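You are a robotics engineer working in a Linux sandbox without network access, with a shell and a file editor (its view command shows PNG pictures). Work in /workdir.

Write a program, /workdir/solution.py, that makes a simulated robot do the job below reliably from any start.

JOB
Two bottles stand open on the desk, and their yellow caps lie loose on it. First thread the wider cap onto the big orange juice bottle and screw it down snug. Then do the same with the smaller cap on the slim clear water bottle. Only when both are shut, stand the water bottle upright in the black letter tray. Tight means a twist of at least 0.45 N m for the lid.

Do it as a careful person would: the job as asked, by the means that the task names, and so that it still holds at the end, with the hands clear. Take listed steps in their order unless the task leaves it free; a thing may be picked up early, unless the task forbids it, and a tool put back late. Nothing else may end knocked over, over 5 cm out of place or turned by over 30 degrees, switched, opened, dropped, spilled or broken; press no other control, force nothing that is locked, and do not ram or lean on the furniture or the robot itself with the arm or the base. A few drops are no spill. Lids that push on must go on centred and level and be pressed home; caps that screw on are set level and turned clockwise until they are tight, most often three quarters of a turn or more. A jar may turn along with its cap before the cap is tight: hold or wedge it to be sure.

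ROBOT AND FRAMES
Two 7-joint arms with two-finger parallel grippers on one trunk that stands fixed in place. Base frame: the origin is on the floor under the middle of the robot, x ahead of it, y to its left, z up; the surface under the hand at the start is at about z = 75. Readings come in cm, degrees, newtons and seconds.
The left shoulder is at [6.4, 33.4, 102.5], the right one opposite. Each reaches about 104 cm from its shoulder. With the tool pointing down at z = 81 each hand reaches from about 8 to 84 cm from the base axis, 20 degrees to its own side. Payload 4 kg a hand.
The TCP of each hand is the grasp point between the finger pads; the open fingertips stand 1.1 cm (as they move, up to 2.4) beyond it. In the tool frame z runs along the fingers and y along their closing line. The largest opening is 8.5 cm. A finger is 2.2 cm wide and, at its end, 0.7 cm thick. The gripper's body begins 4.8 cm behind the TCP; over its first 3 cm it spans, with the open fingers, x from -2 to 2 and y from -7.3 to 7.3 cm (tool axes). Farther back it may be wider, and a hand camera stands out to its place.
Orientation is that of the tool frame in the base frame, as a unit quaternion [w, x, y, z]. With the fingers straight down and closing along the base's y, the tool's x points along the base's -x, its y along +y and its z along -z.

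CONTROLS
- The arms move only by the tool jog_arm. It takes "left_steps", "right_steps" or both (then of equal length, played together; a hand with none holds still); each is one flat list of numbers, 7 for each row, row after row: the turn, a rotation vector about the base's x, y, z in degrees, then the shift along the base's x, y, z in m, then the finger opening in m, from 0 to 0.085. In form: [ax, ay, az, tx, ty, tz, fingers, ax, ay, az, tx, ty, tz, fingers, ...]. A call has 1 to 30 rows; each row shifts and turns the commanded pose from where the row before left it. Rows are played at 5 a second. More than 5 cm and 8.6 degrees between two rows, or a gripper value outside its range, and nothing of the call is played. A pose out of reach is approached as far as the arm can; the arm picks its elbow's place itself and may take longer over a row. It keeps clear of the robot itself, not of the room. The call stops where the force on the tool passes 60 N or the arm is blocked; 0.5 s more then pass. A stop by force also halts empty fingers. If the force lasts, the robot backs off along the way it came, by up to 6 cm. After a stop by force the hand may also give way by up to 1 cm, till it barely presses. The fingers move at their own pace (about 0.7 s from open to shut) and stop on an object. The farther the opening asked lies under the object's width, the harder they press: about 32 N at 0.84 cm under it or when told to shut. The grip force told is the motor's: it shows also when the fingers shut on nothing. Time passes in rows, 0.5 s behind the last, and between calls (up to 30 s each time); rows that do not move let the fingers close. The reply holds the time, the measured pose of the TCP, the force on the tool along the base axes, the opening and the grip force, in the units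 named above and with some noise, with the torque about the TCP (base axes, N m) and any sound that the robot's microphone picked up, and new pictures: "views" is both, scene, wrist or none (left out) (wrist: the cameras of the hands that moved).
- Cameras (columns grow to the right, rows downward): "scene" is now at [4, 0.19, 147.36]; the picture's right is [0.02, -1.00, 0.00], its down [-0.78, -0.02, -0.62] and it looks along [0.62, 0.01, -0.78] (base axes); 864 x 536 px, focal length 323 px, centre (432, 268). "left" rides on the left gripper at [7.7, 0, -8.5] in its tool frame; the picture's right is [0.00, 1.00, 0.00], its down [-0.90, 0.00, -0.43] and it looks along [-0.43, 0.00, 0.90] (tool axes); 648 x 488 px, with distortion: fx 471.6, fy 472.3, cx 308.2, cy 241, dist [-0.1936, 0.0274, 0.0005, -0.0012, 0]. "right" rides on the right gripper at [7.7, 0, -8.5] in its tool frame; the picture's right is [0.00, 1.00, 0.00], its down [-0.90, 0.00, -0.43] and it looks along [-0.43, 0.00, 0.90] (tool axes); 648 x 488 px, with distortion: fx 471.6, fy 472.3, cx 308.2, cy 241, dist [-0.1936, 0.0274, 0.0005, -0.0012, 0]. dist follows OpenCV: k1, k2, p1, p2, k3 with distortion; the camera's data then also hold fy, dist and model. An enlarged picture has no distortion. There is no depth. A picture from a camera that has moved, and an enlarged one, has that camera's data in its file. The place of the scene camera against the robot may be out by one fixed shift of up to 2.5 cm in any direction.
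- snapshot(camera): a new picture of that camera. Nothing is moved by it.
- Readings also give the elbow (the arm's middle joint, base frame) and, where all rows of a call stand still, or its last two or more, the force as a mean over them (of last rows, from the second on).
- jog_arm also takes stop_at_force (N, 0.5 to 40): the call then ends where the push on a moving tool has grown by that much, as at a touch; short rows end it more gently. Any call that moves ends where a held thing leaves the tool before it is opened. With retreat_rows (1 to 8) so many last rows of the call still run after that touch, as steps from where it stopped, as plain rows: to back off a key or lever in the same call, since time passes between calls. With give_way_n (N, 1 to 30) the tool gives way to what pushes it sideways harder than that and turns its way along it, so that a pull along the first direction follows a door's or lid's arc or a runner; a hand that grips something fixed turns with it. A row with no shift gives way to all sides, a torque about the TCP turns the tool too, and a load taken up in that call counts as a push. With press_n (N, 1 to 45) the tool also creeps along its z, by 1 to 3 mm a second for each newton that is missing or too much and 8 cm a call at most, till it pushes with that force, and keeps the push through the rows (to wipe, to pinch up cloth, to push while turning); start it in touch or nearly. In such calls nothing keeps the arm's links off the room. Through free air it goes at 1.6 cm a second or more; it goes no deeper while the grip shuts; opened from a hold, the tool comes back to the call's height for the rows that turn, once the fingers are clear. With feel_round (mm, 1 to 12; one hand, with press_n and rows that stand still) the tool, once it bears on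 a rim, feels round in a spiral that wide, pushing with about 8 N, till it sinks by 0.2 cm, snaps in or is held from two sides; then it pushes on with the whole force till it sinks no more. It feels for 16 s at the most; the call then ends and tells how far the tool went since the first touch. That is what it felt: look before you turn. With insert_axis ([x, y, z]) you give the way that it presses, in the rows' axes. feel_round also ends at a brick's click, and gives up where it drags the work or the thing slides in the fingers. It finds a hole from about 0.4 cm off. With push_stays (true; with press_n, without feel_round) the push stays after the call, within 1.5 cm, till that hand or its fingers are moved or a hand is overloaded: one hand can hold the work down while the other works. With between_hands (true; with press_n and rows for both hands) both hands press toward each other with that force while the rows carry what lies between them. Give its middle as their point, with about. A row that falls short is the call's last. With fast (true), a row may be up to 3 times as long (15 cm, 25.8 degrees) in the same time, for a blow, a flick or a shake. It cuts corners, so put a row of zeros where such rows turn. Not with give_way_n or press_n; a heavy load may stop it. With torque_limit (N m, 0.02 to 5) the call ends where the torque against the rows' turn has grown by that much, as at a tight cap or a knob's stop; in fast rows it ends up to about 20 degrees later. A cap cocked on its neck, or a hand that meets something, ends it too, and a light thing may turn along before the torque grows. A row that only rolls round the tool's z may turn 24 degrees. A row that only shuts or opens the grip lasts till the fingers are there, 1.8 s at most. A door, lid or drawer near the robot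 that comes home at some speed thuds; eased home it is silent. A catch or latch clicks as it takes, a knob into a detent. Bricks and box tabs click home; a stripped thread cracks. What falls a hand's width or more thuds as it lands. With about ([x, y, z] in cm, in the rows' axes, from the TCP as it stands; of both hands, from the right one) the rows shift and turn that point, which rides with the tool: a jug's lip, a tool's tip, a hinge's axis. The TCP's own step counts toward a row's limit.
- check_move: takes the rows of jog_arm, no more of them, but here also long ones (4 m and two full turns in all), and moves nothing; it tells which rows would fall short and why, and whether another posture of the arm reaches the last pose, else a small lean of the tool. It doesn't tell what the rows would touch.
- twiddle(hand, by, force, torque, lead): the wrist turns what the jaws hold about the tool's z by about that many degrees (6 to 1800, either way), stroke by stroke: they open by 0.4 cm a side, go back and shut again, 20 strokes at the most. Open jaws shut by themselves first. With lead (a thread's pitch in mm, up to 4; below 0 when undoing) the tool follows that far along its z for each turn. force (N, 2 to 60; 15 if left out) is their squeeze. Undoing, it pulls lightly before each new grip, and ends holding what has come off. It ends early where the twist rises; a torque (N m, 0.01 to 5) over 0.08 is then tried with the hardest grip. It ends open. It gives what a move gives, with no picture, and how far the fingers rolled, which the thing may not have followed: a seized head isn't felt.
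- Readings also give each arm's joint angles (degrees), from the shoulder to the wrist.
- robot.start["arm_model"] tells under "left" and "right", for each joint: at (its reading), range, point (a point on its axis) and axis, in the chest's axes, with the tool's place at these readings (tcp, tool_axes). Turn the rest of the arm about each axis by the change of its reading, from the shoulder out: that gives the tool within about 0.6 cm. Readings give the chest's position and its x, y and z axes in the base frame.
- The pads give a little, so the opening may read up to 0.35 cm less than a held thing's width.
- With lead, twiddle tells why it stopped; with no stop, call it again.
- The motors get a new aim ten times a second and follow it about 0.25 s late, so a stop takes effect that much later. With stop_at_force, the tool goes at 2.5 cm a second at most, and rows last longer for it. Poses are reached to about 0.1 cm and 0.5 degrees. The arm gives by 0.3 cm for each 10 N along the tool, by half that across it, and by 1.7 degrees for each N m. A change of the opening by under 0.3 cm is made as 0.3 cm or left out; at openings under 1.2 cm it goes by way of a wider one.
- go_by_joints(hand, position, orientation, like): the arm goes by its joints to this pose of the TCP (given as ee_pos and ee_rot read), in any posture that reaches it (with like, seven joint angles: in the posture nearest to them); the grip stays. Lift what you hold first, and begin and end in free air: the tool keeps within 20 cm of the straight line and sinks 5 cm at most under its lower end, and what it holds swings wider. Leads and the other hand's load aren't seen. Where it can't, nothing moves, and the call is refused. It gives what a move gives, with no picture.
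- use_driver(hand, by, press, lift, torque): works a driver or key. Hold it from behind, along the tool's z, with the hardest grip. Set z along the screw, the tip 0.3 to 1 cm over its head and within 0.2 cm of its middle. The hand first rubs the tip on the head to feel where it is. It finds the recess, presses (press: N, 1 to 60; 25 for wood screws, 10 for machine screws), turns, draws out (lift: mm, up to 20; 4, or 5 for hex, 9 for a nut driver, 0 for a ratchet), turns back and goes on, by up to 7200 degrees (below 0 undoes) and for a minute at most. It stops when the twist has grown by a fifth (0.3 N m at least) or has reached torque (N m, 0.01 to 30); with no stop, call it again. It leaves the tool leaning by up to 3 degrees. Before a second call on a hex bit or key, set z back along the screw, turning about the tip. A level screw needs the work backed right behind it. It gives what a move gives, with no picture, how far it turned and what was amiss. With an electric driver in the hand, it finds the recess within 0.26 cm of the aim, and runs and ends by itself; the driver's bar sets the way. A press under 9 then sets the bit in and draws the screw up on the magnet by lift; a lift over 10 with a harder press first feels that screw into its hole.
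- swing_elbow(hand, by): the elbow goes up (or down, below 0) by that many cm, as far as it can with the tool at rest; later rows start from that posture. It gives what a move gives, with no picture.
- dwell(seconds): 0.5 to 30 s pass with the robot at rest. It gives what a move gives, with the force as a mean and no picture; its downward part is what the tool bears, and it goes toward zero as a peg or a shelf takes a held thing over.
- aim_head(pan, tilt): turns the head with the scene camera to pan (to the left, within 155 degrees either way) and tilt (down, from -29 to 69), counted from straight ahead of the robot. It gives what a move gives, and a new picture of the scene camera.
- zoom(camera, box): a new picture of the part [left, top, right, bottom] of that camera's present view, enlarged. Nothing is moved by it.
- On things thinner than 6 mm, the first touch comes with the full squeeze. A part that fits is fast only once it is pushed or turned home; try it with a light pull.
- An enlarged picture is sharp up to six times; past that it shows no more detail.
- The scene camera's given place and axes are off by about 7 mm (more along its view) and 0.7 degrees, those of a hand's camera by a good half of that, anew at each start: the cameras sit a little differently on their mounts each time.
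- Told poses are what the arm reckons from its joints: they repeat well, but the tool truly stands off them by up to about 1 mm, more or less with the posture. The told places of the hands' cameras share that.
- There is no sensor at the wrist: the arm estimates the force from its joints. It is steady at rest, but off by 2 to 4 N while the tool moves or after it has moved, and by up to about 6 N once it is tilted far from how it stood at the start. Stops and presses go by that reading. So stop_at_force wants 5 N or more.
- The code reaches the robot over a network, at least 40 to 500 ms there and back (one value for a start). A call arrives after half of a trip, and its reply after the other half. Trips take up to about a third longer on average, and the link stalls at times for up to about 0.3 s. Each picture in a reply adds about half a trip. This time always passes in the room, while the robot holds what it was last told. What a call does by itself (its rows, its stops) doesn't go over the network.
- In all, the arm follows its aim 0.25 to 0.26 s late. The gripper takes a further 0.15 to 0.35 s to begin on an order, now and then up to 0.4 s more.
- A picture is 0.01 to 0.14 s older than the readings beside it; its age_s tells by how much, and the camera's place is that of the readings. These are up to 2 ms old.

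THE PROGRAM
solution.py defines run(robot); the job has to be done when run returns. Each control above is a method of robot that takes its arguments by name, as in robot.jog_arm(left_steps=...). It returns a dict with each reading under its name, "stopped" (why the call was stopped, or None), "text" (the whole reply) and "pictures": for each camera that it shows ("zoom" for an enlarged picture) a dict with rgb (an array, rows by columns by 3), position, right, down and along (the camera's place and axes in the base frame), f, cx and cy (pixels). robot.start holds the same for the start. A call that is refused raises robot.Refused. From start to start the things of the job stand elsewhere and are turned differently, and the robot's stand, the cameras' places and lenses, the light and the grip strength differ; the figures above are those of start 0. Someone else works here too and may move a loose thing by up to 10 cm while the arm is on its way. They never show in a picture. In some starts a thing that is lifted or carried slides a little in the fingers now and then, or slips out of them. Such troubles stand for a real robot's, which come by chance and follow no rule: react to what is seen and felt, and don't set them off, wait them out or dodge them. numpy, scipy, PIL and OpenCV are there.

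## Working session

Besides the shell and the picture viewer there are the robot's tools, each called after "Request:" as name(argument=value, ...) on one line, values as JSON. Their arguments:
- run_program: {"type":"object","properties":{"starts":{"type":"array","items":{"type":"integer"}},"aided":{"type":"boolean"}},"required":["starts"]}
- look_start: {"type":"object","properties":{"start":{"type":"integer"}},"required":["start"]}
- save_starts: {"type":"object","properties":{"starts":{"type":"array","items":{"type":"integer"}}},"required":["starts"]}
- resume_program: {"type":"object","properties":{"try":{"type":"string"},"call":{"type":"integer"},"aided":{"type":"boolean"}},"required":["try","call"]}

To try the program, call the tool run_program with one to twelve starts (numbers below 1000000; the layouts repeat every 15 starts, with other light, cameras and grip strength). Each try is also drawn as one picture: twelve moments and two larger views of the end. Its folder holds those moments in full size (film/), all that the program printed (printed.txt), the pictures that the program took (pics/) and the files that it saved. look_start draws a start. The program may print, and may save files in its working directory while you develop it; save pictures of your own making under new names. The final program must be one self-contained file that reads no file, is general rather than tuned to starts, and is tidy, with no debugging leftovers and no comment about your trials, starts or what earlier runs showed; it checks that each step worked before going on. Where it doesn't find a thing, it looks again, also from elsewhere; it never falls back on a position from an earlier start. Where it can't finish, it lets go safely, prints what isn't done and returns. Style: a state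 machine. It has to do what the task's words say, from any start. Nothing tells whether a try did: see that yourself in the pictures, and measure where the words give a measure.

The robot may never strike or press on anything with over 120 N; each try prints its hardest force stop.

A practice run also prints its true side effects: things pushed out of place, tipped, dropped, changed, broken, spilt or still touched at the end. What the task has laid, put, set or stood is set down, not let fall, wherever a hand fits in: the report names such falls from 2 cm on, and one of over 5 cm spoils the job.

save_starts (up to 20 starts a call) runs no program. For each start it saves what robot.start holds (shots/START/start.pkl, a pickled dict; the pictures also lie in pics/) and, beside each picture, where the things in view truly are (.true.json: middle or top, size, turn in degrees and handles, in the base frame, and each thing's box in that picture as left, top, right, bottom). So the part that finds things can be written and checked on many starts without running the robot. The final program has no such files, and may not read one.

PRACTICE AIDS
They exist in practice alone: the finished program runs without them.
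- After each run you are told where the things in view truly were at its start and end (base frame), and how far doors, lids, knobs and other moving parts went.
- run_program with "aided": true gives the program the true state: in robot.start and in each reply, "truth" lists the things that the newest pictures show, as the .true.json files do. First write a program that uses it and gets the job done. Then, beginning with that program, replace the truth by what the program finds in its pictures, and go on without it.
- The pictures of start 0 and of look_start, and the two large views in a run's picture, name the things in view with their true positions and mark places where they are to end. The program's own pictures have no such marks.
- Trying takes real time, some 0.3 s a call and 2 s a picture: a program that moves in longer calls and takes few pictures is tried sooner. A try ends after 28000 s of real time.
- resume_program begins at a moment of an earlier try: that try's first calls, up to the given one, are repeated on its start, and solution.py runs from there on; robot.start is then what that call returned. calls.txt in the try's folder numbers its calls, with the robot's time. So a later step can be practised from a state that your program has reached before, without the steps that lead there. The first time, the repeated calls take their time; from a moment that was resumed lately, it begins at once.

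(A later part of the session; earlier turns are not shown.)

```bash
cd /workdir && awk '/\[878 s\] fetch_cap/{f=1} f{print} /\[986 s\] survey/{if(f)exit}' runs/044_start401/log.txt | sed -E 's/ q=\[[^]]*\]//' | cut -c1-260 | sed -n 10,60p
```

```text
#370 jog_arm {} t=902.7 right n=4 p=[38.1, -19.94, 80.39] g=5.32/0.1 F=[-1.4, 1.2, 2.2] Tz=0.02 (l [47.45, -2.85, 92.93] 3.84 Fz=21.9 Tz=-0.08)
#371 jog_arm {} t=904.2 right n=3 p=[38.11, -19.92, 80.54] g=5.32/0.1 F=[-0.7, 0.6, 0.7] Tz=-0.05 (l [47.45, -2.85, 92.93] 3.84 Fz=22.0 Tz=-0.08)
#372 jog_arm {'stop_at_force': 9.0} t=908.1 right n=15 p=[38.11, -19.9, 77.41] g=5.32/0.0 F=[-0.1, -1.3, -0.1] Tz=0.11 (l [47.45, -2.85, 92.93] 3.84 Fz=21.9 Tz=-0.09)
#373 jog_arm {} t=910.3 right n=3 p=[38.1, -19.87, 77.42] g=3.12/30.8 F=[0.7, 0.3, 1.1] Tz=0.01 (l [47.45, -2.85, 92.93] 3.84 Fz=22.0 Tz=-0.09)
#374 snapshot {'camera': 'right'}
#375 jog_arm {} t=914.9 right n=16 p=[38.08, -19.91, 103.49] g=3.12/30.9 F=[0.2, 0.0, -0.7] Tz=0.07 (l [47.45, -2.85, 92.93] 3.84 Fz=21.9 Tz=-0.1)
      truth #375 lid3.2 [38.3, -19.9, 101.7] yaw 95.0 tilt 0
>>> [915 s] seat_cap
#376 jog_arm {} t=918.4 right n=12 p=[47.13, -2.82, 103.44] g=3.12/30.6 F=[0.0, 0.2, 0.6] Tz=0.02 (l [47.45, -2.84, 92.92] 3.84 Fz=21.8 Tz=-0.09)
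      truth #376 lid3.2 [47.3, -2.8, 101.7] yaw 95.0 tilt 0
#377 jog_arm {} t=921.2 right n=8 p=[47.18, -2.88, 103.48] g=3.12/31.0 F=[0.2, -1.0, -0.1] Tz=-0.16 (l [47.46, -2.84, 92.92] 3.84 Fz=21.9 Tz=-0.14)
      truth #377 lid3.2 [47.2, -2.8, 102.0] yaw -158.0 tilt 0
#378 snapshot {'camera': 'right'}
>>> SLIDE 0.25
#379 jog_arm {} t=923.8 right n=6 p=[47.04, -2.87, 99.86] g=3.12/30.7 F=[0.2, 0.1, 0.7] Tz=-0.01 (l [47.46, -2.84, 92.92] 3.84 Fz=21.9 Tz=-0.14)
      truth #379 lid3.2 [47.1, -2.8, 98.7] yaw -159.0 tilt 1
#380 jog_arm {} t=925.4 right n=3 p=[47.13, -2.85, 99.89] g=3.12/30.6 F=[-0.4, 0.2, 0.3] Tz=0.09 (l [47.46, -2.84, 92.92] 3.84 Fz=21.9 Tz=-0.14)
#381 jog_arm {'stop_at_force': 7.0} t=928.4 right n=14 p=[47.19, -2.79, 98.08] g=3.12/30.8 F=[1.2, 0.0, 1.0] Tz=0.13 (l [47.46, -2.84, 92.92] 3.84 Fz=22.3 Tz=-0.11) || stopped in row 11 (right hand): the force on the tool changed by as much as was asked; the c
      truth #381 lid3.2 [47.2, -2.7, 97.0] yaw -159.0 tilt 1
#382 jog_arm {'press_n': 8} t=930.5 right n=6 p=[47.18, -2.8, 98.08] g=3.12/30.8 F=[1.0, -0.3, 7.1] Tz=0.04 (l [47.48, -2.84, 92.92] 3.84 Fz=21.6 Tz=-0.11)
#383 jog_arm {} t=933.0 right n=3 p=[47.14, -2.78, 98.1] g=4.4/0.1 F=[0.7, -0.8, 1.4] Tz=0.03 (l [47.47, -2.83, 92.92] 3.84 Fz=21.7 Tz=-0.13)
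      truth #383 lid3.2 [45.9, -2.6, 95.6] yaw -108.0 tilt 74
#384 jog_arm {} t=934.7 right n=4 p=[47.16, -2.9, 97.63] g=4.4/0.0 F=[0.7, -0.7, 0.4] Tz=0.03 (l [47.47, -2.83, 92.92] 3.84 Fz=21.5 Tz=-0.13)
      truth #384 lid3.2 [45.8, -2.7, 95.5] yaw -103.0 tilt 76
#385 jog_arm {} t=936.2 right n=3 p=[47.12, -2.84, 98.02] g=4.4/0.1 F=[-0.1, -1.2, -1.2] Tz=-0.13 (l [47.47, -2.83, 92.92] 3.84 Fz=21.5 Tz=-0.13)
#386 jog_arm {} t=938.2 right n=5 p=[47.09, -2.84, 98.05] g=4.4/0.0 F=[0.6, -0.2, 0.1] Tz=-0.07 (l [47.47, -2.84, 92.92] 3.84 Fz=21.5 Tz=-0.13)
#387 jog_arm {} t=940.0 right n=5 p=[47.11, -2.85, 98.06] g=4.4/0.1 F=[-0.3, -0.5, -1.4] Tz=-0.07 (l [47.47, -2.84, 92.92] 3.84 Fz=21.4 Tz=-0.13)
#388 jog_arm {} t=941.9 right n=5 p=[47.12, -2.79, 98.04] g=4.4/0.0 F=[-0.8, -0.6, 0.4] Tz=0.02 (l [47.47, -2.84, 92.92] 3.84 Fz=21.4 Tz=-0.13)
#389 jog_arm {} t=944.0 right n=3 p=[47.12, -2.8, 98.06] g=2.92/30.3 F=[-0.5, -0.3, 3.0] Tz=-0.02 (l [47.48, -2.83, 92.92] 3.84 Fz=21.2 Tz=-0.15)
>>> [944 s] screw_down
#390 jog_arm {'press_n': 8, 'torque_limit': 0.3} t=947.6 right n=7 p=[47.1, -2.68, 98.22] g=2.8/30.9 F=[-0.8, 0.1, 6.9] Tz=0.04 (l [47.45, -2.86, 92.91] 3.84 Fz=21.4 Tz=-0.22)
      truth #390 lid3.2 [46.5, -1.4, 95.5] yaw -156.0 tilt 77
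#391 jog_arm {'press_n': 8, 'torque_limit': 0.3} t=949.0 right n=7 p=[47.15, -2.72, 98.38] g=2.52/31.0 F=[2.2, -1.0, 3.1] Tz=0.01 (l [47.38, -2.88, 92.91] 3.84 Fz=20.9 Tz=-0.11) || stopped in row 3 (right hand): the torque grew by the amount asked; the command
      truth #391 lid3.2 [46.6, -1.3, 95.3] yaw -158.0 tilt 82
#392 jog_arm {'press_n': 8} t=950.9 right n=5 p=[47.18, -2.68, 98.35] g=2.56/30.7 F=[1.0, -0.9, 8.8] Tz=0.37 (l [47.43, -2.87, 92.9] 3.84 Fz=20.9 Tz=-0.36)
>>> [951 s] tighten
#393 jog_arm {} t=953.4 right n=3 p=[47.15, -2.68, 98.37] g=4.32/0.0 F=[-0.5, 0.2, -0.3] Tz=0.05 (l [47.45, -2.82, 92.89] 3.88 Fz=21.9 Tz=-0.1)
      truth #393 lid3.2 [47.9, 1.8, 85.9] yaw -116.0 tilt 84
#394 jog_arm {} t=955.9 right n=6 p=[47.06, -2.7, 97.86] g=4.32/0.0 F=[0.8, -0.5, 0.2] Tz=0.01 (l [47.45, -2.83, 92.89] 3.88 Fz=22.3 Tz=-0.09) || heard: thud
      truth #394 lid3.2 [54.7, -5.9, 76.6] yaw -67.0 tilt 90
#395 jog_arm {} t=957.4 right n=3 p=[47.15, -2.93, 98.06] g=4.32/0.1 F=[0.4, -0.4, -0.6] Tz=0.03 (l [47.45, -2.83, 92.89] 3.88 Fz=22.2 Tz=-0.11)
      truth #395 lid3.2 [57.4, -12.4, 76.6] yaw -67.0 tilt 90
#396 jog_arm {} t=959.3 right n=5 p=[47.16, -2.92, 98.04] g=4.32/0.1 F=[-0.5, 0.6, 0.1] Tz=-0.07 (l [47.45, -2.83, 92.89] 3.88 Fz=21.9 Tz=0.1)
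      truth #396 lid3.2 [57.5, -12.6, 76.6] yaw -67.0 tilt 90
#397 jog_arm {} t=961.2 right n=5 p=[47.1, -2.89, 98.07] g=4.32/0.0 F=[0.0, 0.1, -0.5] Tz=-0.01 (l [47.45, -2.83, 92.89] 3.88 Fz=22.2 Tz=-0.13)
#398 jog_arm {} t=963.0 right n=5 p=[47.12, -2.89, 98.06] g=4.32/0.0 F=[-0.3, -0.3, -0.1] Tz=-0.07 (l [47.45, -2.83, 92.89] 3.84 Fz=22.1 Tz=0.04)
#399 jog_arm {} t=964.9 right n=3 p=[47.16, -2.89, 98.11] g=2.52/30.6 F=[-0.1, 1.4, 2.0] Tz=0.0 (l [47.43, -2.87, 92.9] 3.84 Fz=22.4 Tz=-0.06)
>>> tighten: the fingers missed the small cap
>>> [965 s] recover
#400 jog_arm {} t=966.8 right n=3 p=[47.16, -2.98, 98.04] g=4.72/0.1 F=[0.1, -0.1, 0.7] Tz=0.0 (l [47.45, -2.83, 92.89] 3.84 Fz=22.0 Tz=-0.08)
#401 jog_arm {} t=968.7 right n=5 p=[47.1, -2.94, 103.52] g=4.72/0.2 F=[0.4, -1.2, -0.9] Tz=-0.04 (l [47.45, -2.84, 92.89] 3.84 Fz=22.1 Tz=0.04)
```

```bash
cd /workdir && awk '/\[706 s\] lay_out_cap/{f=1} f{print} /\[771 s\] recover/{if(f)exit}' runs/044_start410/log.txt | cut -c1-190,250-400
```

```text
>>> [706 s] lay_out_cap
#312 go_by_joints [17.0, 18.0, 88.0, 81.0, -18.0, 98.0, -157.0] t=718.1 right n=0 p=[29.97, -58.0, 115.96] g=8.5/0.1 F=[-1.9, 1.4, 0.2] Tz=-0.01 q=[23, 15, 92, 83, -16, 98, -158] (l [30.01, 
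#313 go_by_joints [6.0, 22.0, -79.0, 96.0, 57.0, 71.0, -79.0] t=726.4 left n=0 p=[39.23, -5.38, 111.02] g=8.5/0.0 F=[0.4, -1.8, -0.7] Tz=-0.02 q=[11, 21, -72, 94, 55, 68, -77] (r [30.0, -58.
#314 jog_arm {} t=728.3 left n=3 p=[39.25, -5.36, 111.0] g=5.3/0.0 F=[0.5, -1.6, -0.6] Tz=-0.03 q=[11, 21, -72, 94, 55, 68, -77] (r [30.0, -58.0, 115.97] 8.5 Fz=-0.7 Tz=-0.04)
#315 jog_arm {} t=730.1 left n=5 p=[39.2, -5.34, 103.53] g=5.3/0.0 F=[1.2, -2.1, 0.7] Tz=0.17 q=[15, 26, -68, 104, 64, 62, -89] (r [30.0, -58.0, 115.97] 8.5 Fz=-0.8 Tz=-0.04)
#316 jog_arm {'stop_at_force': 15.0} t=738.8 left n=10 p=[39.24, -5.33, 84.73] g=5.3/0.1 F=[1.4, -1.6, 0.9] Tz=0.22 q=[29, 44, -50, 120, 97, 55, -126] (r [30.0, -58.0, 115.97] 8.5 Fz=-0.7 Tz
#317 snapshot {'camera': 'left'}
#318 jog_arm {'stop_at_force': 15.0} t=741.7 left n=4 p=[39.11, -4.71, 81.19] g=5.3/0.0 F=[0.5, -2.0, 2.4] Tz=0.3 q=[30, 48, -48, 122, 104, 56, -133] (r [30.0, -58.0, 115.97] 8.5 Fz=-0.9 Tz=
#319 snapshot {'camera': 'left'}
#320 jog_arm {'stop_at_force': 9.0} t=746.1 left n=16 p=[39.19, -4.72, 77.69] g=5.3/0.1 F=[0.6, -0.6, 1.7] Tz=0.12 q=[32, 54, -45, 122, 110, 58, -138] (r [30.0, -58.0, 115.97] 8.5 Fz=-0.8 Tz
#321 jog_arm {} t=748.1 left n=3 p=[39.2, -4.72, 77.72] g=3.12/28.5 F=[1.0, -0.6, 1.8] Tz=0.11 q=[32, 54, -45, 122, 110, 58, -138] (r [30.0, -58.0, 115.97] 8.5 Fz=-0.9 Tz=-0.06)
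      truth #321 lid3.2 [40.4, -5.2, 75.7] yaw -117.0 tilt 180
#322 jog_arm {} t=750.2 left n=7 p=[39.03, -4.82, 80.36] g=3.12/29.1 F=[0.2, -2.2, -0.4] Tz=0.01 q=[31, 50, -47, 122, 105, 57, -134] (r [30.0, -58.0, 115.97] 8.5 Fz=-0.7 Tz=-0.07)
      truth #322 lid3.2 [40.3, -5.3, 78.3] yaw -117.0 tilt 180
#323 jog_arm {} t=753.6 left n=13 p=[37.17, -17.06, 80.41] g=3.12/29.2 F=[0.8, -1.9, 0.3] Tz=0.08 q=[44, 56, -46, 101, 94, 61, -123] (r [30.0, -58.0, 115.97] 8.5 Fz=-0.9 Tz=-0.04)
      truth #323 lid3.2 [38.4, -17.5, 78.3] yaw -117.0 tilt 180
#324 jog_arm {} t=758.0 left n=18 p=[38.18, -35.75, 80.49] g=3.12/29.0 F=[1.0, -0.7, 1.0] Tz=0.03 q=[60, 71, -46, 55, 85, 68, -95] (r [30.0, -58.0, 115.96] 8.5 Fz=-0.9 Tz=-0.05)
      truth #324 lid3.2 [39.4, -36.2, 78.4] yaw -117.0 tilt 180
#325 jog_arm {'stop_at_force': 7.0} t=761.9 left n=18 p=[38.15, -35.8, 77.73] g=3.12/28.9 F=[1.3, -3.1, 1.9] Tz=0.24 q=[60, 74, -46, 55, 86, 66, -97] (r [30.0, -58.0, 115.97] 8.5 Fz=-0.9 Tz=ool changed by as much as was asked; the commanded pose now lies on the row's line, as far along as the tool got
      truth #325 lid3.2 [39.4, -36.2, 75.7] yaw -117.0 tilt 180
#326 jog_arm {} t=763.8 left n=3 p=[38.15, -35.79, 77.73] g=5.3/0.1 F=[1.2, -2.8, 1.2] Tz=0.23 q=[60, 74, -46, 55, 86, 66, -97] (r [30.0, -58.0, 115.97] 8.5 Fz=-0.9 Tz=-0.04)
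#327 jog_arm {} t=765.8 left n=12 p=[38.17, -35.71, 93.99] g=5.3/0.1 F=[0.2, -1.6, -0.4] Tz=0.04 q=[61, 62, -50, 48, 78, 77, -83] (r [30.0, -58.0, 115.97] 8.5 Fz=-0.9 Tz=-0.04)
#328 jog_arm {} t=766.8 left n=6 p=[38.18, -35.73, 93.97] g=5.3/0.1 F=[0.3, -1.9, -0.5] Tz=0.07 q=[61, 62, -50, 48, 78, 77, -83] (r [30.0, -58.0, 115.97] 8.5 Fz=-1.1 Tz=-0.05)
>>> lay_out_cap: the left hand falls short of [ 38.2 -35.8 103.5]
>>> [767 s] recover
#329 jog_arm {} t=767.7 left n=6 p=[38.18, -35.73, 93.98] g=5.3/0.0 F=[0.1, -1.8, -0.5] Tz=0.07 q=[61, 62, -50, 48, 78, 77, -83] (r [30.0, -58.0, 115.97] 8.5 Fz=-1.1 Tz=-0.04)
#330 jog_arm {} t=768.7 left n=6 p=[38.18, -35.73, 93.98] g=5.3/0.1 F=[0.3, -1.8, -0.3] Tz=0.06 q=[61, 62, -50, 48, 78, 77, -83] (r [30.0, -58.0, 115.97] 8.5 Fz=-1.1 Tz=-0.04)
>>> recover: the left hand falls short of [ 38.2 -35.7 103.5]
>>> [769 s] recover
#331 jog_arm {} t=769.7 left n=6 p=[38.19, -35.73, 93.98] g=5.3/0.1 F=[0.2, -1.9, -0.4] Tz=0.06 q=[61, 62, -50, 48, 78, 77, -83] (r [30.0, -58.0, 115.97] 8.5 Fz=-1.0 Tz=-0.03)
#332 jog_arm {} t=770.6 left n=6 p=[38.19, -35.73, 93.98] g=5.3/0.1 F=[0.1, -1.9, -0.5] Tz=0.06 q=[61, 62, -50, 48, 78, 77, -83] (r [30.0, -58.0, 115.97] 8.5 Fz=-1.0 Tz=-0.05)
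>>> recover: the left hand falls short of [ 38.2 -35.7 103.5]
>>> [771 s] recover
```

```bash
cd /workdir && wc -l src/*.py && cat dev/build.sh && cat src/a_head.py
```

```text
  150 src/a_head.py
  202 src/b_vision.py
  339 src/c_geometry.py
  149 src/d_motion.py
  545 src/e_job.py
 1385 total
#!/bin/sh
cd /workdir
cat src/a_head.py src/b_vision.py src/c_geometry.py src/d_motion.py src/e_job.py > solution.py
[ "$1" = final ] || cat dev/spy.py >> solution.py
python3 -c "import ast;ast.parse(open('solution.py').read())" && wc -l solution.py
"""Cap the juice bottle, cap the water bottle, then stand the water bottle in the letter tray.

The left hand steadies a bottle by its stiff shoulder while the right hand screws the cap on.
Lengths are in cm, angles in degrees, forces in N and torques in N m, all in the base frame.
"""
import itertools
import math
from collections import Counter
from dataclasses import dataclass, replace
from enum import Enum, auto
from functools import partial

import cv2
import numpy as np
from scipy.spatial.transform import Rotation

DESK = 75.0
DESK_FRONT = 17.0
UP = np.array([0.0, 0.0, 1.0])
SEARCH_AREA = (14.0, 90.0, -66.0, 62.0)
TRAY_HALF = np.array([12.75, 17.25])
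TRAY_FLOOR = DESK + 0.4
TRAY_RIM = DESK + 6.5
PARTITION_TOP = DESK + 22.0


@dataclass(frozen=True)
class Mark:
    """The yellow upright cylinder by which a thing is found: a cap, or the ring under a bottle's thread."""
    radius: float
    low: float
    high: float
    hollow: bool = False

    def standing_on(self, height):
        return replace(self, low=height, high=height + self.high - self.low)


class Lie(Enum):
    UPRIGHT = auto()
    UPTURNED = auto()
    ON_EDGE = auto()


@dataclass(eq=False)
class Thing:
    name: str
    mark: Mark
    outline: tuple       # (heights, radii) of a solid that holds the thing at any turn
    grip_height: float   # where the fingertips take it from above
    width: float         # the opening that they read there
    xy: np.ndarray = None
    lie: Lie = Lie.UPRIGHT

    @property
    def radius(self):
        return self.outline[1][0]


@dataclass(eq=False)
class Cap(Thing):
    axis: float = 0.0          # its bearing while the cap stands on its edge
    open_side: float = None    # the bearing towards which it was last tipped onto its edge

    def open_ends(self):
        """The bearings towards which the cap may be open while it stands on its edge."""
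        return [end for end in (self.axis, self.axis + 180.0)
                if self.open_side is None or heading(end) @ heading(self.open_side) >= 0.0]


@dataclass(eq=False)
class Bottle(Thing):
    cap: Cap = None
    hold_height: float = 0.0   # height of the steadying hand
    hold_gap: tuple = ()       # openings at which that hand is on the stiff part of the shoulder
    thin_width: float = None   # the width there, if the wall is thin enough to give in a grip
    seat: float = 0.0          # height of the cap's lower edge when it rests on the thread
    firm_steps: int = 0        # how many steps a tight cap is turned on at most; the bottle may slip round in them
    soft_yaw: float = None     # the steadying hand's yaw at which the wall gave way
    capped: bool = False
    tight: bool = False

    @property
    def capped_mark(self):
        """The cap and the ring under it, as one."""
        cap = self.cap.mark.standing_on(self.seat - 0.28)
        return Mark(cap.radius + 0.05, self.seat - 0.8, cap.high)

    def gives_at(self, yaw):
        """Whether a hand at yaw would be on one of the four soft sides, at once or after slipping round a little."""
        return self.soft_yaw is not None and (self.soft_yaw - yaw + 7.0) % 90.0 < 35.0

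    def wear_cap(self):
        self.mark, self.width, self.cap.xy, self.capped = self.capped_mark, self.cap.width, None, True


def make_bottles():
    wide = Cap("wide cap", Mark(1.93, DESK, DESK + 1.45), ((DESK + 1.5,), (2.1,)), DESK + 0.25, 4.05)
    small = Cap("small cap", Mark(1.49, DESK, DESK + 1.3), ((DESK + 1.3,), (1.7,)), DESK + 0.25, 3.15)
    juice = Bottle("juice bottle", Mark(2.02, DESK + 19.1, DESK + 19.55, hollow=True),
                   ((DESK + 12.5, DESK + 18.3, DESK + 21.3), (4.9, 2.2, 2.2)), DESK + 18.8, 3.6,
                   cap=wide, hold_height=DESK + 16.0, hold_gap=(5.0, 7.8), seat=DESK + 19.97, firm_steps=4)
    water = Bottle("water bottle", Mark(1.57, DESK + 19.7, DESK + 20.15, hollow=True),
                   ((DESK + 13.5, DESK + 18.7, DESK + 21.7), (3.3, 1.7, 1.7)), DESK + 19.5, 2.64,
                   cap=small, hold_height=DESK + 17.95, hold_gap=(3.25, 4.4), thin_width=3.85, seat=DESK + 20.65,
                   firm_steps=7)
    return juice, water


class Trouble(Exception):
    """A step did not work out; the state machine lets go and takes stock again."""


class Cramped(Trouble):
    """An arm lacked room or reach; it would lack them again while the things stand as they do."""


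def at_height(xy, z):
    return np.array([xy[0], xy[1], z], float)


def heading(angle):
    return np.array([math.cos(math.radians(angle)), math.sin(math.radians(angle))])


def bearing(vector):
    return math.degrees(math.atan2(vector[1], vector[0]))


def distance(a, b):
    return float(np.linalg.norm(np.asarray(a)[:2] - np.asarray(b)[:2]))


def turned(axis, angle):
    """Rotation matrices about a base axis, for one angle or an array of them."""
    angle = np.radians(angle)
    i, j = {"x": (1, 2), "y": (2, 0), "z": (0, 1)}[axis]
    out = np.zeros(np.shape(angle) + (3, 3))
    out[..., i, i] = out[..., j, j] = np.cos(angle)
    out[..., j, i] = np.sin(angle)
    out[..., i, j] = -np.sin(angle)
    out[..., 3 - i - j, 3 - i - j] = 1.0
    return out


def attitude(yaw, pitch=90.0, roll=0.0):
    """Tool axes for fingers that point towards yaw and pitch down; at roll 0 the camera hangs below."""
    return turned("z", yaw) @ turned("y", pitch - 90.0) @ np.diag([-1.0, 1.0, -1.0]) @ turned("z", roll)
```

```bash
cd /workdir && cat src/e_job.py | head -420
```

```text
# ---------------------------------------------------------------- the job

CAP_GRIP = 2.47     # height of the TCP over the lower edge of a cap that it holds
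TIGHT = 0.5         # the twist asked for, with a margin for the reading
SNUG = 0.7          # the twist at which there is no need to go on
WARY = 15.0         # the push at which a hand stops that comes down between things
LOW_LIFT = 2.7      # more than a thing can slide in the fingers, so that it never drags
SAFE_DENT = 0.4     # how far a thin wall may be pressed in
DENT_FORCE = 16.0   # the least grip that may press it in so far
MOST_SETBACKS = 5   # for each state
MOST_STATES = 150
SWEEP = ((40.0, -30.0), (68.0, -30.0), (68.0, 0.0), (40.0, 0.0),
         (40.0, 30.0), (68.0, 30.0), (40.0, -52.0), (68.0, -52.0))


class Job:
    """The state machine: each state is a method that returns the next one, or None at the end."""

    def __init__(self, robot):
        self.rig = Rig(robot)
        self.arms = {side: Arm(self.rig, side) for side in SHOULDER}
        self.left, self.right = self.arms["left"], self.arms["right"]
        self.juice, self.water = make_bottles()
        self.desk = Desk([self.juice, self.water, self.juice.cap, self.water.cap])
        self.bottle = self.juice      # the one in work
        self.stance = []              # ways for the left hand to steady it
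        self.juice_home = None        # where the juice belongs while it stands elsewhere
        self.unloaded_force = None    # what the left hand read before it bore down
        self.cap_as_taken = None      # how the cap lay in the fingers when they shut on it
        self.cramped = False          # whether the last setback was for want of room
        self.plan = None              # the way that an arm last set out on in this state
        self.failed_plans = []        # ways that ended in a setback; others are tried first

    def run(self):
        state, setbacks = self.survey, Counter()
        for count in itertools.count():
            if state is None:
                return
            try:
                self.plan = None
                state = state() if count < MOST_STATES else self.give_up()
            except (Trouble, self.rig.robot.Refused) as trouble:
                print(f"{state.__name__}: {trouble}")
                setbacks[state.__name__] += 1
                self.cramped = isinstance(trouble, Cramped)
                if self.plan is not None:
                    self.failed_plans.append(self.plan)
                state = self.recover if max(setbacks.values()) < MOST_SETBACKS else self.give_up

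    # -- getting about

    def launch(self, plans):
        """Takes an arm to the start of the best of plans that it has a clear swing to."""
        for last_try in (False, True):
            for plan in sorted(plans[:40], key=self.effort):
                arm = self.arms[plan.side]
                other = self.right if arm is self.left else self.left
                swing = body(arm.side, np.linspace(arm.joints, plan.joints[0], 16)[1:], OPEN)
                room = self.desk.clearance(*swing)
                if (room.min() > min(2.5, room[-1] - 0.1)
                        and room_between(swing, body(other.side, other.joints, OPEN)).min() > 0.0):
                    try:
                        arm.travel(plan)
                    except self.rig.robot.Refused:
                        continue
                    self.plan = plan
                    return arm, plan
            if plans and not last_try:
                arm = self.arms[plans[0].side]
                arm.move(hover(arm.side, arm.position, arm.rotation, TRAVEL_HEIGHT + 10.0), slack=10.0)
        raise Cramped("no clear way for the arm")

    def effort(self, plan):
        swing = np.abs(plan.joints[0] - self.arms[plan.side].joints).sum()
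        return 0.04 * swing + 8.0 * sum(map(plan.resembles, self.failed_plans)) - plan.merit

    def park(self, *arms):
        for arm in arms:
            if not arm.parked:
                self.launch(park_plans(self.desk, arm.side))
                arm.parked = True

    def start(self, plans):
        """Clears the other arm away, then launches one of plans."""
        if not plans:
            raise Cramped("out of reach")
        side = plans[0].side
        self.park(*[arm for arm in self.arms.values() if arm.side != side])
        return self.launch([plan for plan in plans if plan.side == side])

    # -- looking

    def sought(self):
        return [self.juice, self.water] + [bottle.cap for bottle in (self.juice, self.water) if not bottle.capped]

    def locate_tray(self):
        """Finds the tray with the head's camera, turning the head if it has to; returns the last view."""
        for pan in (None, 25.0, -25.0, 0.0):
            if pan is not None:
                self.rig.call("aim_head", pan=pan, tilt=52.0)
            view = self.rig.view("scene")
            tray = view.find_tray()
            if tray:
                self.desk.tray_xy, self.desk.tray_yaw = tray
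                break
        return view

    def scan(self):
        """Rough places of the tray and of all things, from the head's camera."""
        whole = self.locate_tray()
        tiles = []
        for x, y in itertools.product((36.0, 66.0), (-35.0, -3.0, 29.0)):
            column, row = whole.project(np.array([[x, y, DESK + 10.0]]))[0]
            half = np.array([1.0, 0.62]) * (150.0 if x < 50.0 else 115.0)
            middle = np.clip([column, row], half, np.array([whole.width, whole.height]) - half)
            tiles.append(self.rig.view("scene", np.concatenate([middle - half, middle + half])))
        for thing in self.sought():
            sightings = [sighting for sighting in (tile.find(thing.mark) for tile in tiles)
                         if sighting and sighting.xy[0] > DESK_FRONT + thing.radius]
            if sightings:
                thing.xy = max(sightings, key=lambda sighting: sighting.support).xy

    def look_at(self, xy, unsure, height=TRAVEL_HEIGHT):
        """Looks down at xy with a hand's camera and strikes what it shows well off the list unsure."""
        sides = ("right", "left") if xy[1] < 18.0 else ("left", "right")
        arm, _ = self.start(look_plans(self.desk, sides[0], xy, height) or look_plans(self.desk, sides[1], xy, height))
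        view = arm.view()
        bottle = self.bottle
        if (not bottle.capped and bottle.xy is xy and not view.find(bottle.mark, near=xy)
                and view.find(bottle.capped_mark, near=xy, within=4.0)):
            bottle.wear_cap()
            unsure[:] = [thing for thing in unsure if thing is not bottle.cap]
        for thing in list(unsure):
            sighting = view.find(thing.mark) or isinstance(thing, Cap) and view.find_on_edge(thing.mark)
            if sighting:
                thing.xy = sighting.xy
                if distance(view.origin, thing.xy) < 20.0 or distance(xy, thing.xy) < 4.0:
                    unsure.remove(thing)
                    if isinstance(thing, Cap):
                        thing.lie, thing.axis = view.lie(thing.mark, sighting), sighting.axis

    def sight(self, view, thing, tolerance):
        """Where view shows thing, which has to be about where it was."""
        sighting = (view.find_on_edge if thing.lie is Lie.ON_EDGE else view.find)(thing.mark, near=thing.xy)
        if sighting is None:
            raise Trouble(f"the {thing.name} isn't to be seen")
        if distance(sighting.xy, thing.xy) > tolerance:
            thing.xy = sighting.xy
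            raise Trouble(f"the {thing.name} has moved")
        return sighting.xy

    def pinpoint(self, thing, tolerance):
        """Measures thing from over it, from two opposite sides, so that the camera's own errors cancel."""
        hand = self.right
        for _ in range(2):
            if np.linalg.norm(hand.position - at_height(thing.xy, PASSING_HEIGHT)) > 1.0:
                hand.move(at_height(thing.xy, PASSING_HEIGHT), attitude(hand.yaw))
            if abs(hand.joints[6]) < 30.0:
                hand.wind_to(math.copysign(70.0, hand.joints[6]))
            first = self.sight(hand.view(), thing, tolerance)
            hand.roll(math.copysign(180.0, -hand.joints[6]))
            second = self.sight(hand.view(), thing, tolerance)
            if distance(first, second) > 2.5:
                raise Trouble(f"the {thing.name} has moved")
            thing.xy = (first + second) / 2.0
            if distance(thing.xy, hand.position) < 1.5:
                return

    def cap_in_hand(self):
        """The level distance and the height of the held cap from the camera, as they seem."""
        hand, cap = self.right, self.bottle.cap
        view, mark = hand.view(), cap.mark.standing_on(hand.position[2] - CAP_GRIP)
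        sighting = view.measure(mark, hand.position[:2])
        if not hand.holds(cap) or sighting.support < 0.4:
            raise Trouble(f"the {cap.name} doesn't sit well in the fingers")
        line = (at_height(sighting.xy, (mark.low + mark.high) / 2.0) - view.origin) @ hand.rotation
        return np.hypot(*line[:2]), line[2]

    def slide_of_cap(self):
        """How far the cap has slid up between the fingers since they took it."""
        (aside_then, depth_then), (aside, depth) = self.cap_as_taken, self.cap_in_hand()
        slide = depth_then - depth * aside_then / aside
        if abs(slide) > 0.8:
            raise Trouble(f"the {self.bottle.cap.name} has slid too far in the fingers")
        return slide

    # -- handling

    def grasp(self, arm, thing, point):
        """Comes down on thing from a little over point and shuts the fingers."""
        arm.move(at_height(point, arm.position[2]), exact=True)
        if arm.lower(point[2], force=9.0) and arm.position[2] > point[2] + 0.3:
            raise Trouble(f"the fingers met something over the {thing.name}")
        arm.set_opening(0.0)
        if not arm.holds(thing):
            raise Trouble(f"the fingers missed the {thing.name}")

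    def take(self, arm, thing, point):
        self.grasp(arm, thing, point)
        arm.load, arm.way_out = thing, [partial(self.set_down, arm, thing, point[2], leeway=math.inf)]

    def set_down(self, arm, thing, height, leeway=2.0):
        """Lowers thing till it stands, which it should do with the TCP at about height, and lets go of it."""
        if arm.position[2] > height + 4.5:
            arm.move(at_height(arm.position, height + 3.0), pace=2.0)
        arm.lower(height - 1.0)
        if arm.position[2] > height + 0.4:
            arm.lower(height - 1.0)
        if arm.position[2] > height + leeway:
            raise Trouble(f"something is under the {thing.name}")
        arm.way_out = []
        arm.set_opening(opening_for(thing))

    def pick_up(self, arm, thing, rotation):
        """Comes down on thing, looking again on the way, and lifts it a little; returns where the TCP took it."""
        arm.set_opening(opening_for(thing))
        arm.move(at_height(grip_point(thing, thing.xy, rotation), PASSING_HEIGHT))
        for height, tolerance in ((7.0, 2.0), (3.5, 1.0)):
            arm.move(grip_point(thing, thing.xy, rotation) + height * UP, stop_at_force=WARY)
            thing.xy = self.sight(arm.view(), thing, tolerance)
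        point = grip_point(thing, thing.xy, rotation)
        self.take(arm, thing, point)
        arm.move(point + LOW_LIFT * UP, pace=1.0)
        return point

    def carry(self, thing, goal, lift, floor=DESK):
        """Takes thing from above and sets it down at goal."""
        way = self.desk.route(thing, goal, tray=floor == DESK)
        arm, plan = self.start(carry_plans(self.desk, thing, way, lift) if way else [])
        rotation = plan.pose[1]
        point = self.pick_up(arm, thing, rotation)
        for corner in [thing.xy] + way[1:]:
            arm.go_in(grip_point(thing, corner, rotation) + lift * UP, pace=1.8)
        arm.way_out.append(partial(arm.move, arm.position, pace=1.0))
        self.set_down(arm, thing, point[2] + floor - DESK)
        thing.xy = goal
        self.free_hands()

    def move_aside(self, bottle, away_from, by):
        """Stands bottle at a free place where both hands can work on it, at least so far away from a place."""
        for spot in free_spots(self.desk, bottle, 7.0):
            if (distance(spot, away_from) < by or distance(spot, SHOULDER["right"]) > 60.0
                    or not (bottle.tight or stances(self.desk, bottle, spot))):
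                continue
            way = self.desk.route(bottle, spot)
            if way and carry_plans(self.desk, bottle, way, LOW_LIFT):
                if bottle is self.juice and self.juice_home is None:
                    self.juice_home = bottle.xy
                self.carry(bottle, spot, LOW_LIFT)
                return
        raise Trouble(f"no place to work on the {bottle.name}")

    def grip_shoulder(self):
        """Shuts the steadying hand; False if the wall gives way.

        On a thin wall it first feels how stiff its drive is, and then asks for no more than is safe.
        """
        holder, thin_width = self.left, self.bottle.thin_width
        if thin_width is None:
            holder.set_opening(0.0)
            return True
        holder.set_opening(thin_width - SAFE_DENT)
        light_gap = holder.gap
        give = (light_gap - holder.opening) / max(float(holder.reading("grasp_force")), 1.0)
        holder.set_opening(holder.opening - float(np.clip(DENT_FORCE * give, 0.31, 0.6)))
        return holder.gap > max(light_gap - 0.1, thin_width - 0.75 * SAFE_DENT)

    def bear_down(self, force):
        """The steadying hand presses its bottle onto the desk, which then helps to stop it from turning."""
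        self.unloaded_force = self.left.reading("wrist_force")[2]
        self.left.rest(12, press_n=float(self.unloaded_force + force), insert_axis=[0, 0, -1], push_stays=True)

    def take_new_grip(self):
        """Opens round the cap on the neck, winds the wrist back and takes the cap again.

        Returns the twist that the hand read while it turned on nothing: that bias changes with the posture.
        """
        bottle, hand = self.bottle, self.right
        hand.set_opening(bottle.cap.width + 1.2)
        hand.wind_to(130.0)
        hand.move(at_height(bottle.xy, bottle.seat + CAP_GRIP - 0.1), attitude(hand.yaw), exact=True)
        idle = np.mean([hand.nudge() for _ in range(3)])
        hand.set_opening(0.0)
        if not hand.holds(bottle.cap):
            raise Trouble(f"the fingers missed the {bottle.cap.name}")
        return idle

    def free_hands(self):
        """Puts back what the hands carry, lets go of what they hold and takes them up into free air."""
        for arm in (self.right, self.left):
            if arm.load is not None and arm.gap < arm.load.width - 1.0:
                arm.load, arm.way_out = None, []
            if arm is self.left and self.unloaded_force is not None:
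                force, self.unloaded_force = max(self.unloaded_force, 1.0), None
                arm.rest(12, press_n=float(force), insert_axis=[0, 0, -1])
            if arm.load is None and (arm.way_out or arm.opening == 0.0):
                arm.set_opening(OPEN if arm.way_out else min(arm.gap + 2.2, OPEN))
            arm.back_out()
            if arm.opening < OPEN:
                arm.set_opening(OPEN)

    def ways_to_cap(self, cap_xy, holder_joints):
        holder = body("left", holder_joints, self.bottle.hold_gap[1])
        return pick_yaws(self.desk, self.bottle.cap, cap_xy, self.bottle.xy, holder)

    def stances_for_cap(self, cap_xy, least):
        """Those of the best stances that leave the right hand at least so many ways to a cap at cap_xy."""
        return (plan for plan in self.stance[:5] if len(self.ways_to_cap(cap_xy, plan.joints[-1])) >= least)

    def done_with(self, bottle, twist):
        print(f"The {bottle.cap.name} is on the {bottle.name}, tightened with {twist:.2f} N m.")
        bottle.tight = True
        return self.let_go

    def in_tray(self):
        return self.water.xy is not None and self.desk.outside_tray(self.water.xy) < -self.water.radius

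    # -- states

    def survey(self):
        """Finds all things: roughly from the head, then each from close by."""
        self.park(self.left, self.right)
        self.scan()
        unsure, sweep = self.sought(), list(SWEEP)
        while unsure:
            placed = [thing for thing in unsure if thing.xy is not None]
            if placed:
                thing = min(placed, key=lambda other: other.xy[1])
                expected = thing.xy
                self.look_at(expected, unsure)
                if thing in unsure and thing.xy is expected:
                    thing.xy = None
            elif sweep:
                self.look_at(np.array(sweep.pop(0)), unsure, TRAVEL_HEIGHT + 10.0)
            else:
                raise Trouble(f"the {unsure[0].name} isn't to be found")
        return self.choose

    def choose(self):
        """Picks the next piece of work."""
        if self.water.tight:
            if self.juice_home is not None and self.desk.floor_room(self.juice_home, self.juice) > 0.0:
                return self.put_back
            return self.finish if self.in_tray() else self.stow
        self.bottle = bottle = self.water if self.juice.tight else self.juice
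        self.stance = stances(self.desk, bottle, bottle.xy)
        if self.cramped or not self.stance:
            return self.bring_near
        if bottle.capped:
            return self.steady
        if bottle.cap.lie is not Lie.UPRIGHT:
            return self.turn_cap_over if tumble_plans(self.desk, bottle.cap, bottle.cap.xy) else self.lay_out_cap
        with_cap = list(self.stances_for_cap(bottle.cap.xy, 4))
        if not with_cap:
            return self.lay_out_cap
        self.stance = with_cap
        return self.steady

    def bring_near(self):
        self.move_aside(self.bottle, self.bottle.xy, 10.0 if self.cramped else 4.0)
        self.cramped = False
        return self.choose

    def lay_out_cap(self):
        """Lays the cap where it can be worked with, or else clears the nearest bottle away from it."""
        cap = self.bottle.cap
        ways_at = (partial(self.stances_for_cap, least=12) if cap.lie is Lie.UPRIGHT
                   else partial(tumble_plans, self.desk, cap))
        spots = (spot for spot in free_spots(self.desk, cap, 9.0)[:100]
                 if distance(spot, cap.xy) > 3.0 and any(ways_at(spot)))
        for spot in itertools.islice(spots, 4):
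            way = self.desk.route(cap, spot)
            for lift in (LOW_LIFT, PASSING_HEIGHT - DESK - CAP_GRIP) if way else ():
                if carry_plans(self.desk, cap, way, lift):
                    self.carry(cap, spot, lift)
                    return self.choose
        nearest = min(self.juice, self.water, key=lambda bottle: distance(bottle.xy, cap.xy))
        if distance(nearest.xy, cap.xy) > 20.0:
            raise Trouble(f"the {cap.name} can't be reached")
        self.move_aside(nearest, cap.xy, 22.0)
        return self.choose

    def turn_cap_over(self):
        """Tips a cap that has fallen open side up onto its edge, and one on its edge onto the end that may be open."""
        cap = self.bottle.cap
        arm, plan = self.start(tumble_plans(self.desk, cap, cap.xy))
        self.pick_up(arm, cap, plan.pose[1])
        tipped = Rotation.from_rotvec(TUMBLE[cap.lie] * at_height(heading(plan.yaw + 90.0), 0.0), degrees=True)
        rotation = tipped.as_matrix() @ plan.pose[1]
        point = grip_point(cap, cap.xy, rotation)
        arm.move(point + LOW_LIFT * UP, rotation)
        self.set_down(arm, cap, point[2])
        cap.open_side = plan.yaw if cap.lie is Lie.UPTURNED else None
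        self.free_hands()
        return self.survey

    def steady(self):
        """The left hand takes the bottle by its shoulder, guided by the right hand's camera."""
        bottle, holder, hand = self.bottle, self.left, self.right
        self.start(capper_plans(self.desk, bottle, bottle.xy, holder_spheres(self.stance[0].joints[-1])))
        hand.set_opening(opening_for(bottle.cap))
        bottle.xy = self.sight(hand.view(), bottle, 2.5)
        self.pinpoint(bottle, 2.0)
        capper = body("right", hand.joints, hand.gap)
        _, plan = self.launch([plan for plan in self.stance
                               if room_between(holder_spheres(plan.joints[-1]), capper)[0] > 0.3])
        for point in hold_way(bottle, bottle.xy, plan.yaw)[1:]:
            holder.go_in(point, plan.pose[1], exact=point[2] == bottle.hold_height)
            self.sight(hand.view(), bottle, 1.2)
        holder.set_opening(bottle.hold_gap[1])
        if holder.gap > bottle.hold_gap[1] + 0.2:
            raise Trouble(f"the hand is too low on the {bottle.name}")
        stiff = self.grip_shoulder()
        if holder.gap < bottle.hold_gap[0]:
            raise Trouble(f"the hand missed the {bottle.name}")
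        if not stiff:
            bottle.soft_yaw = plan.yaw
            return self.let_go
        self.bear_down(14.0 if bottle is self.juice else 20.0)
        self.pinpoint(bottle, 2.0)
```

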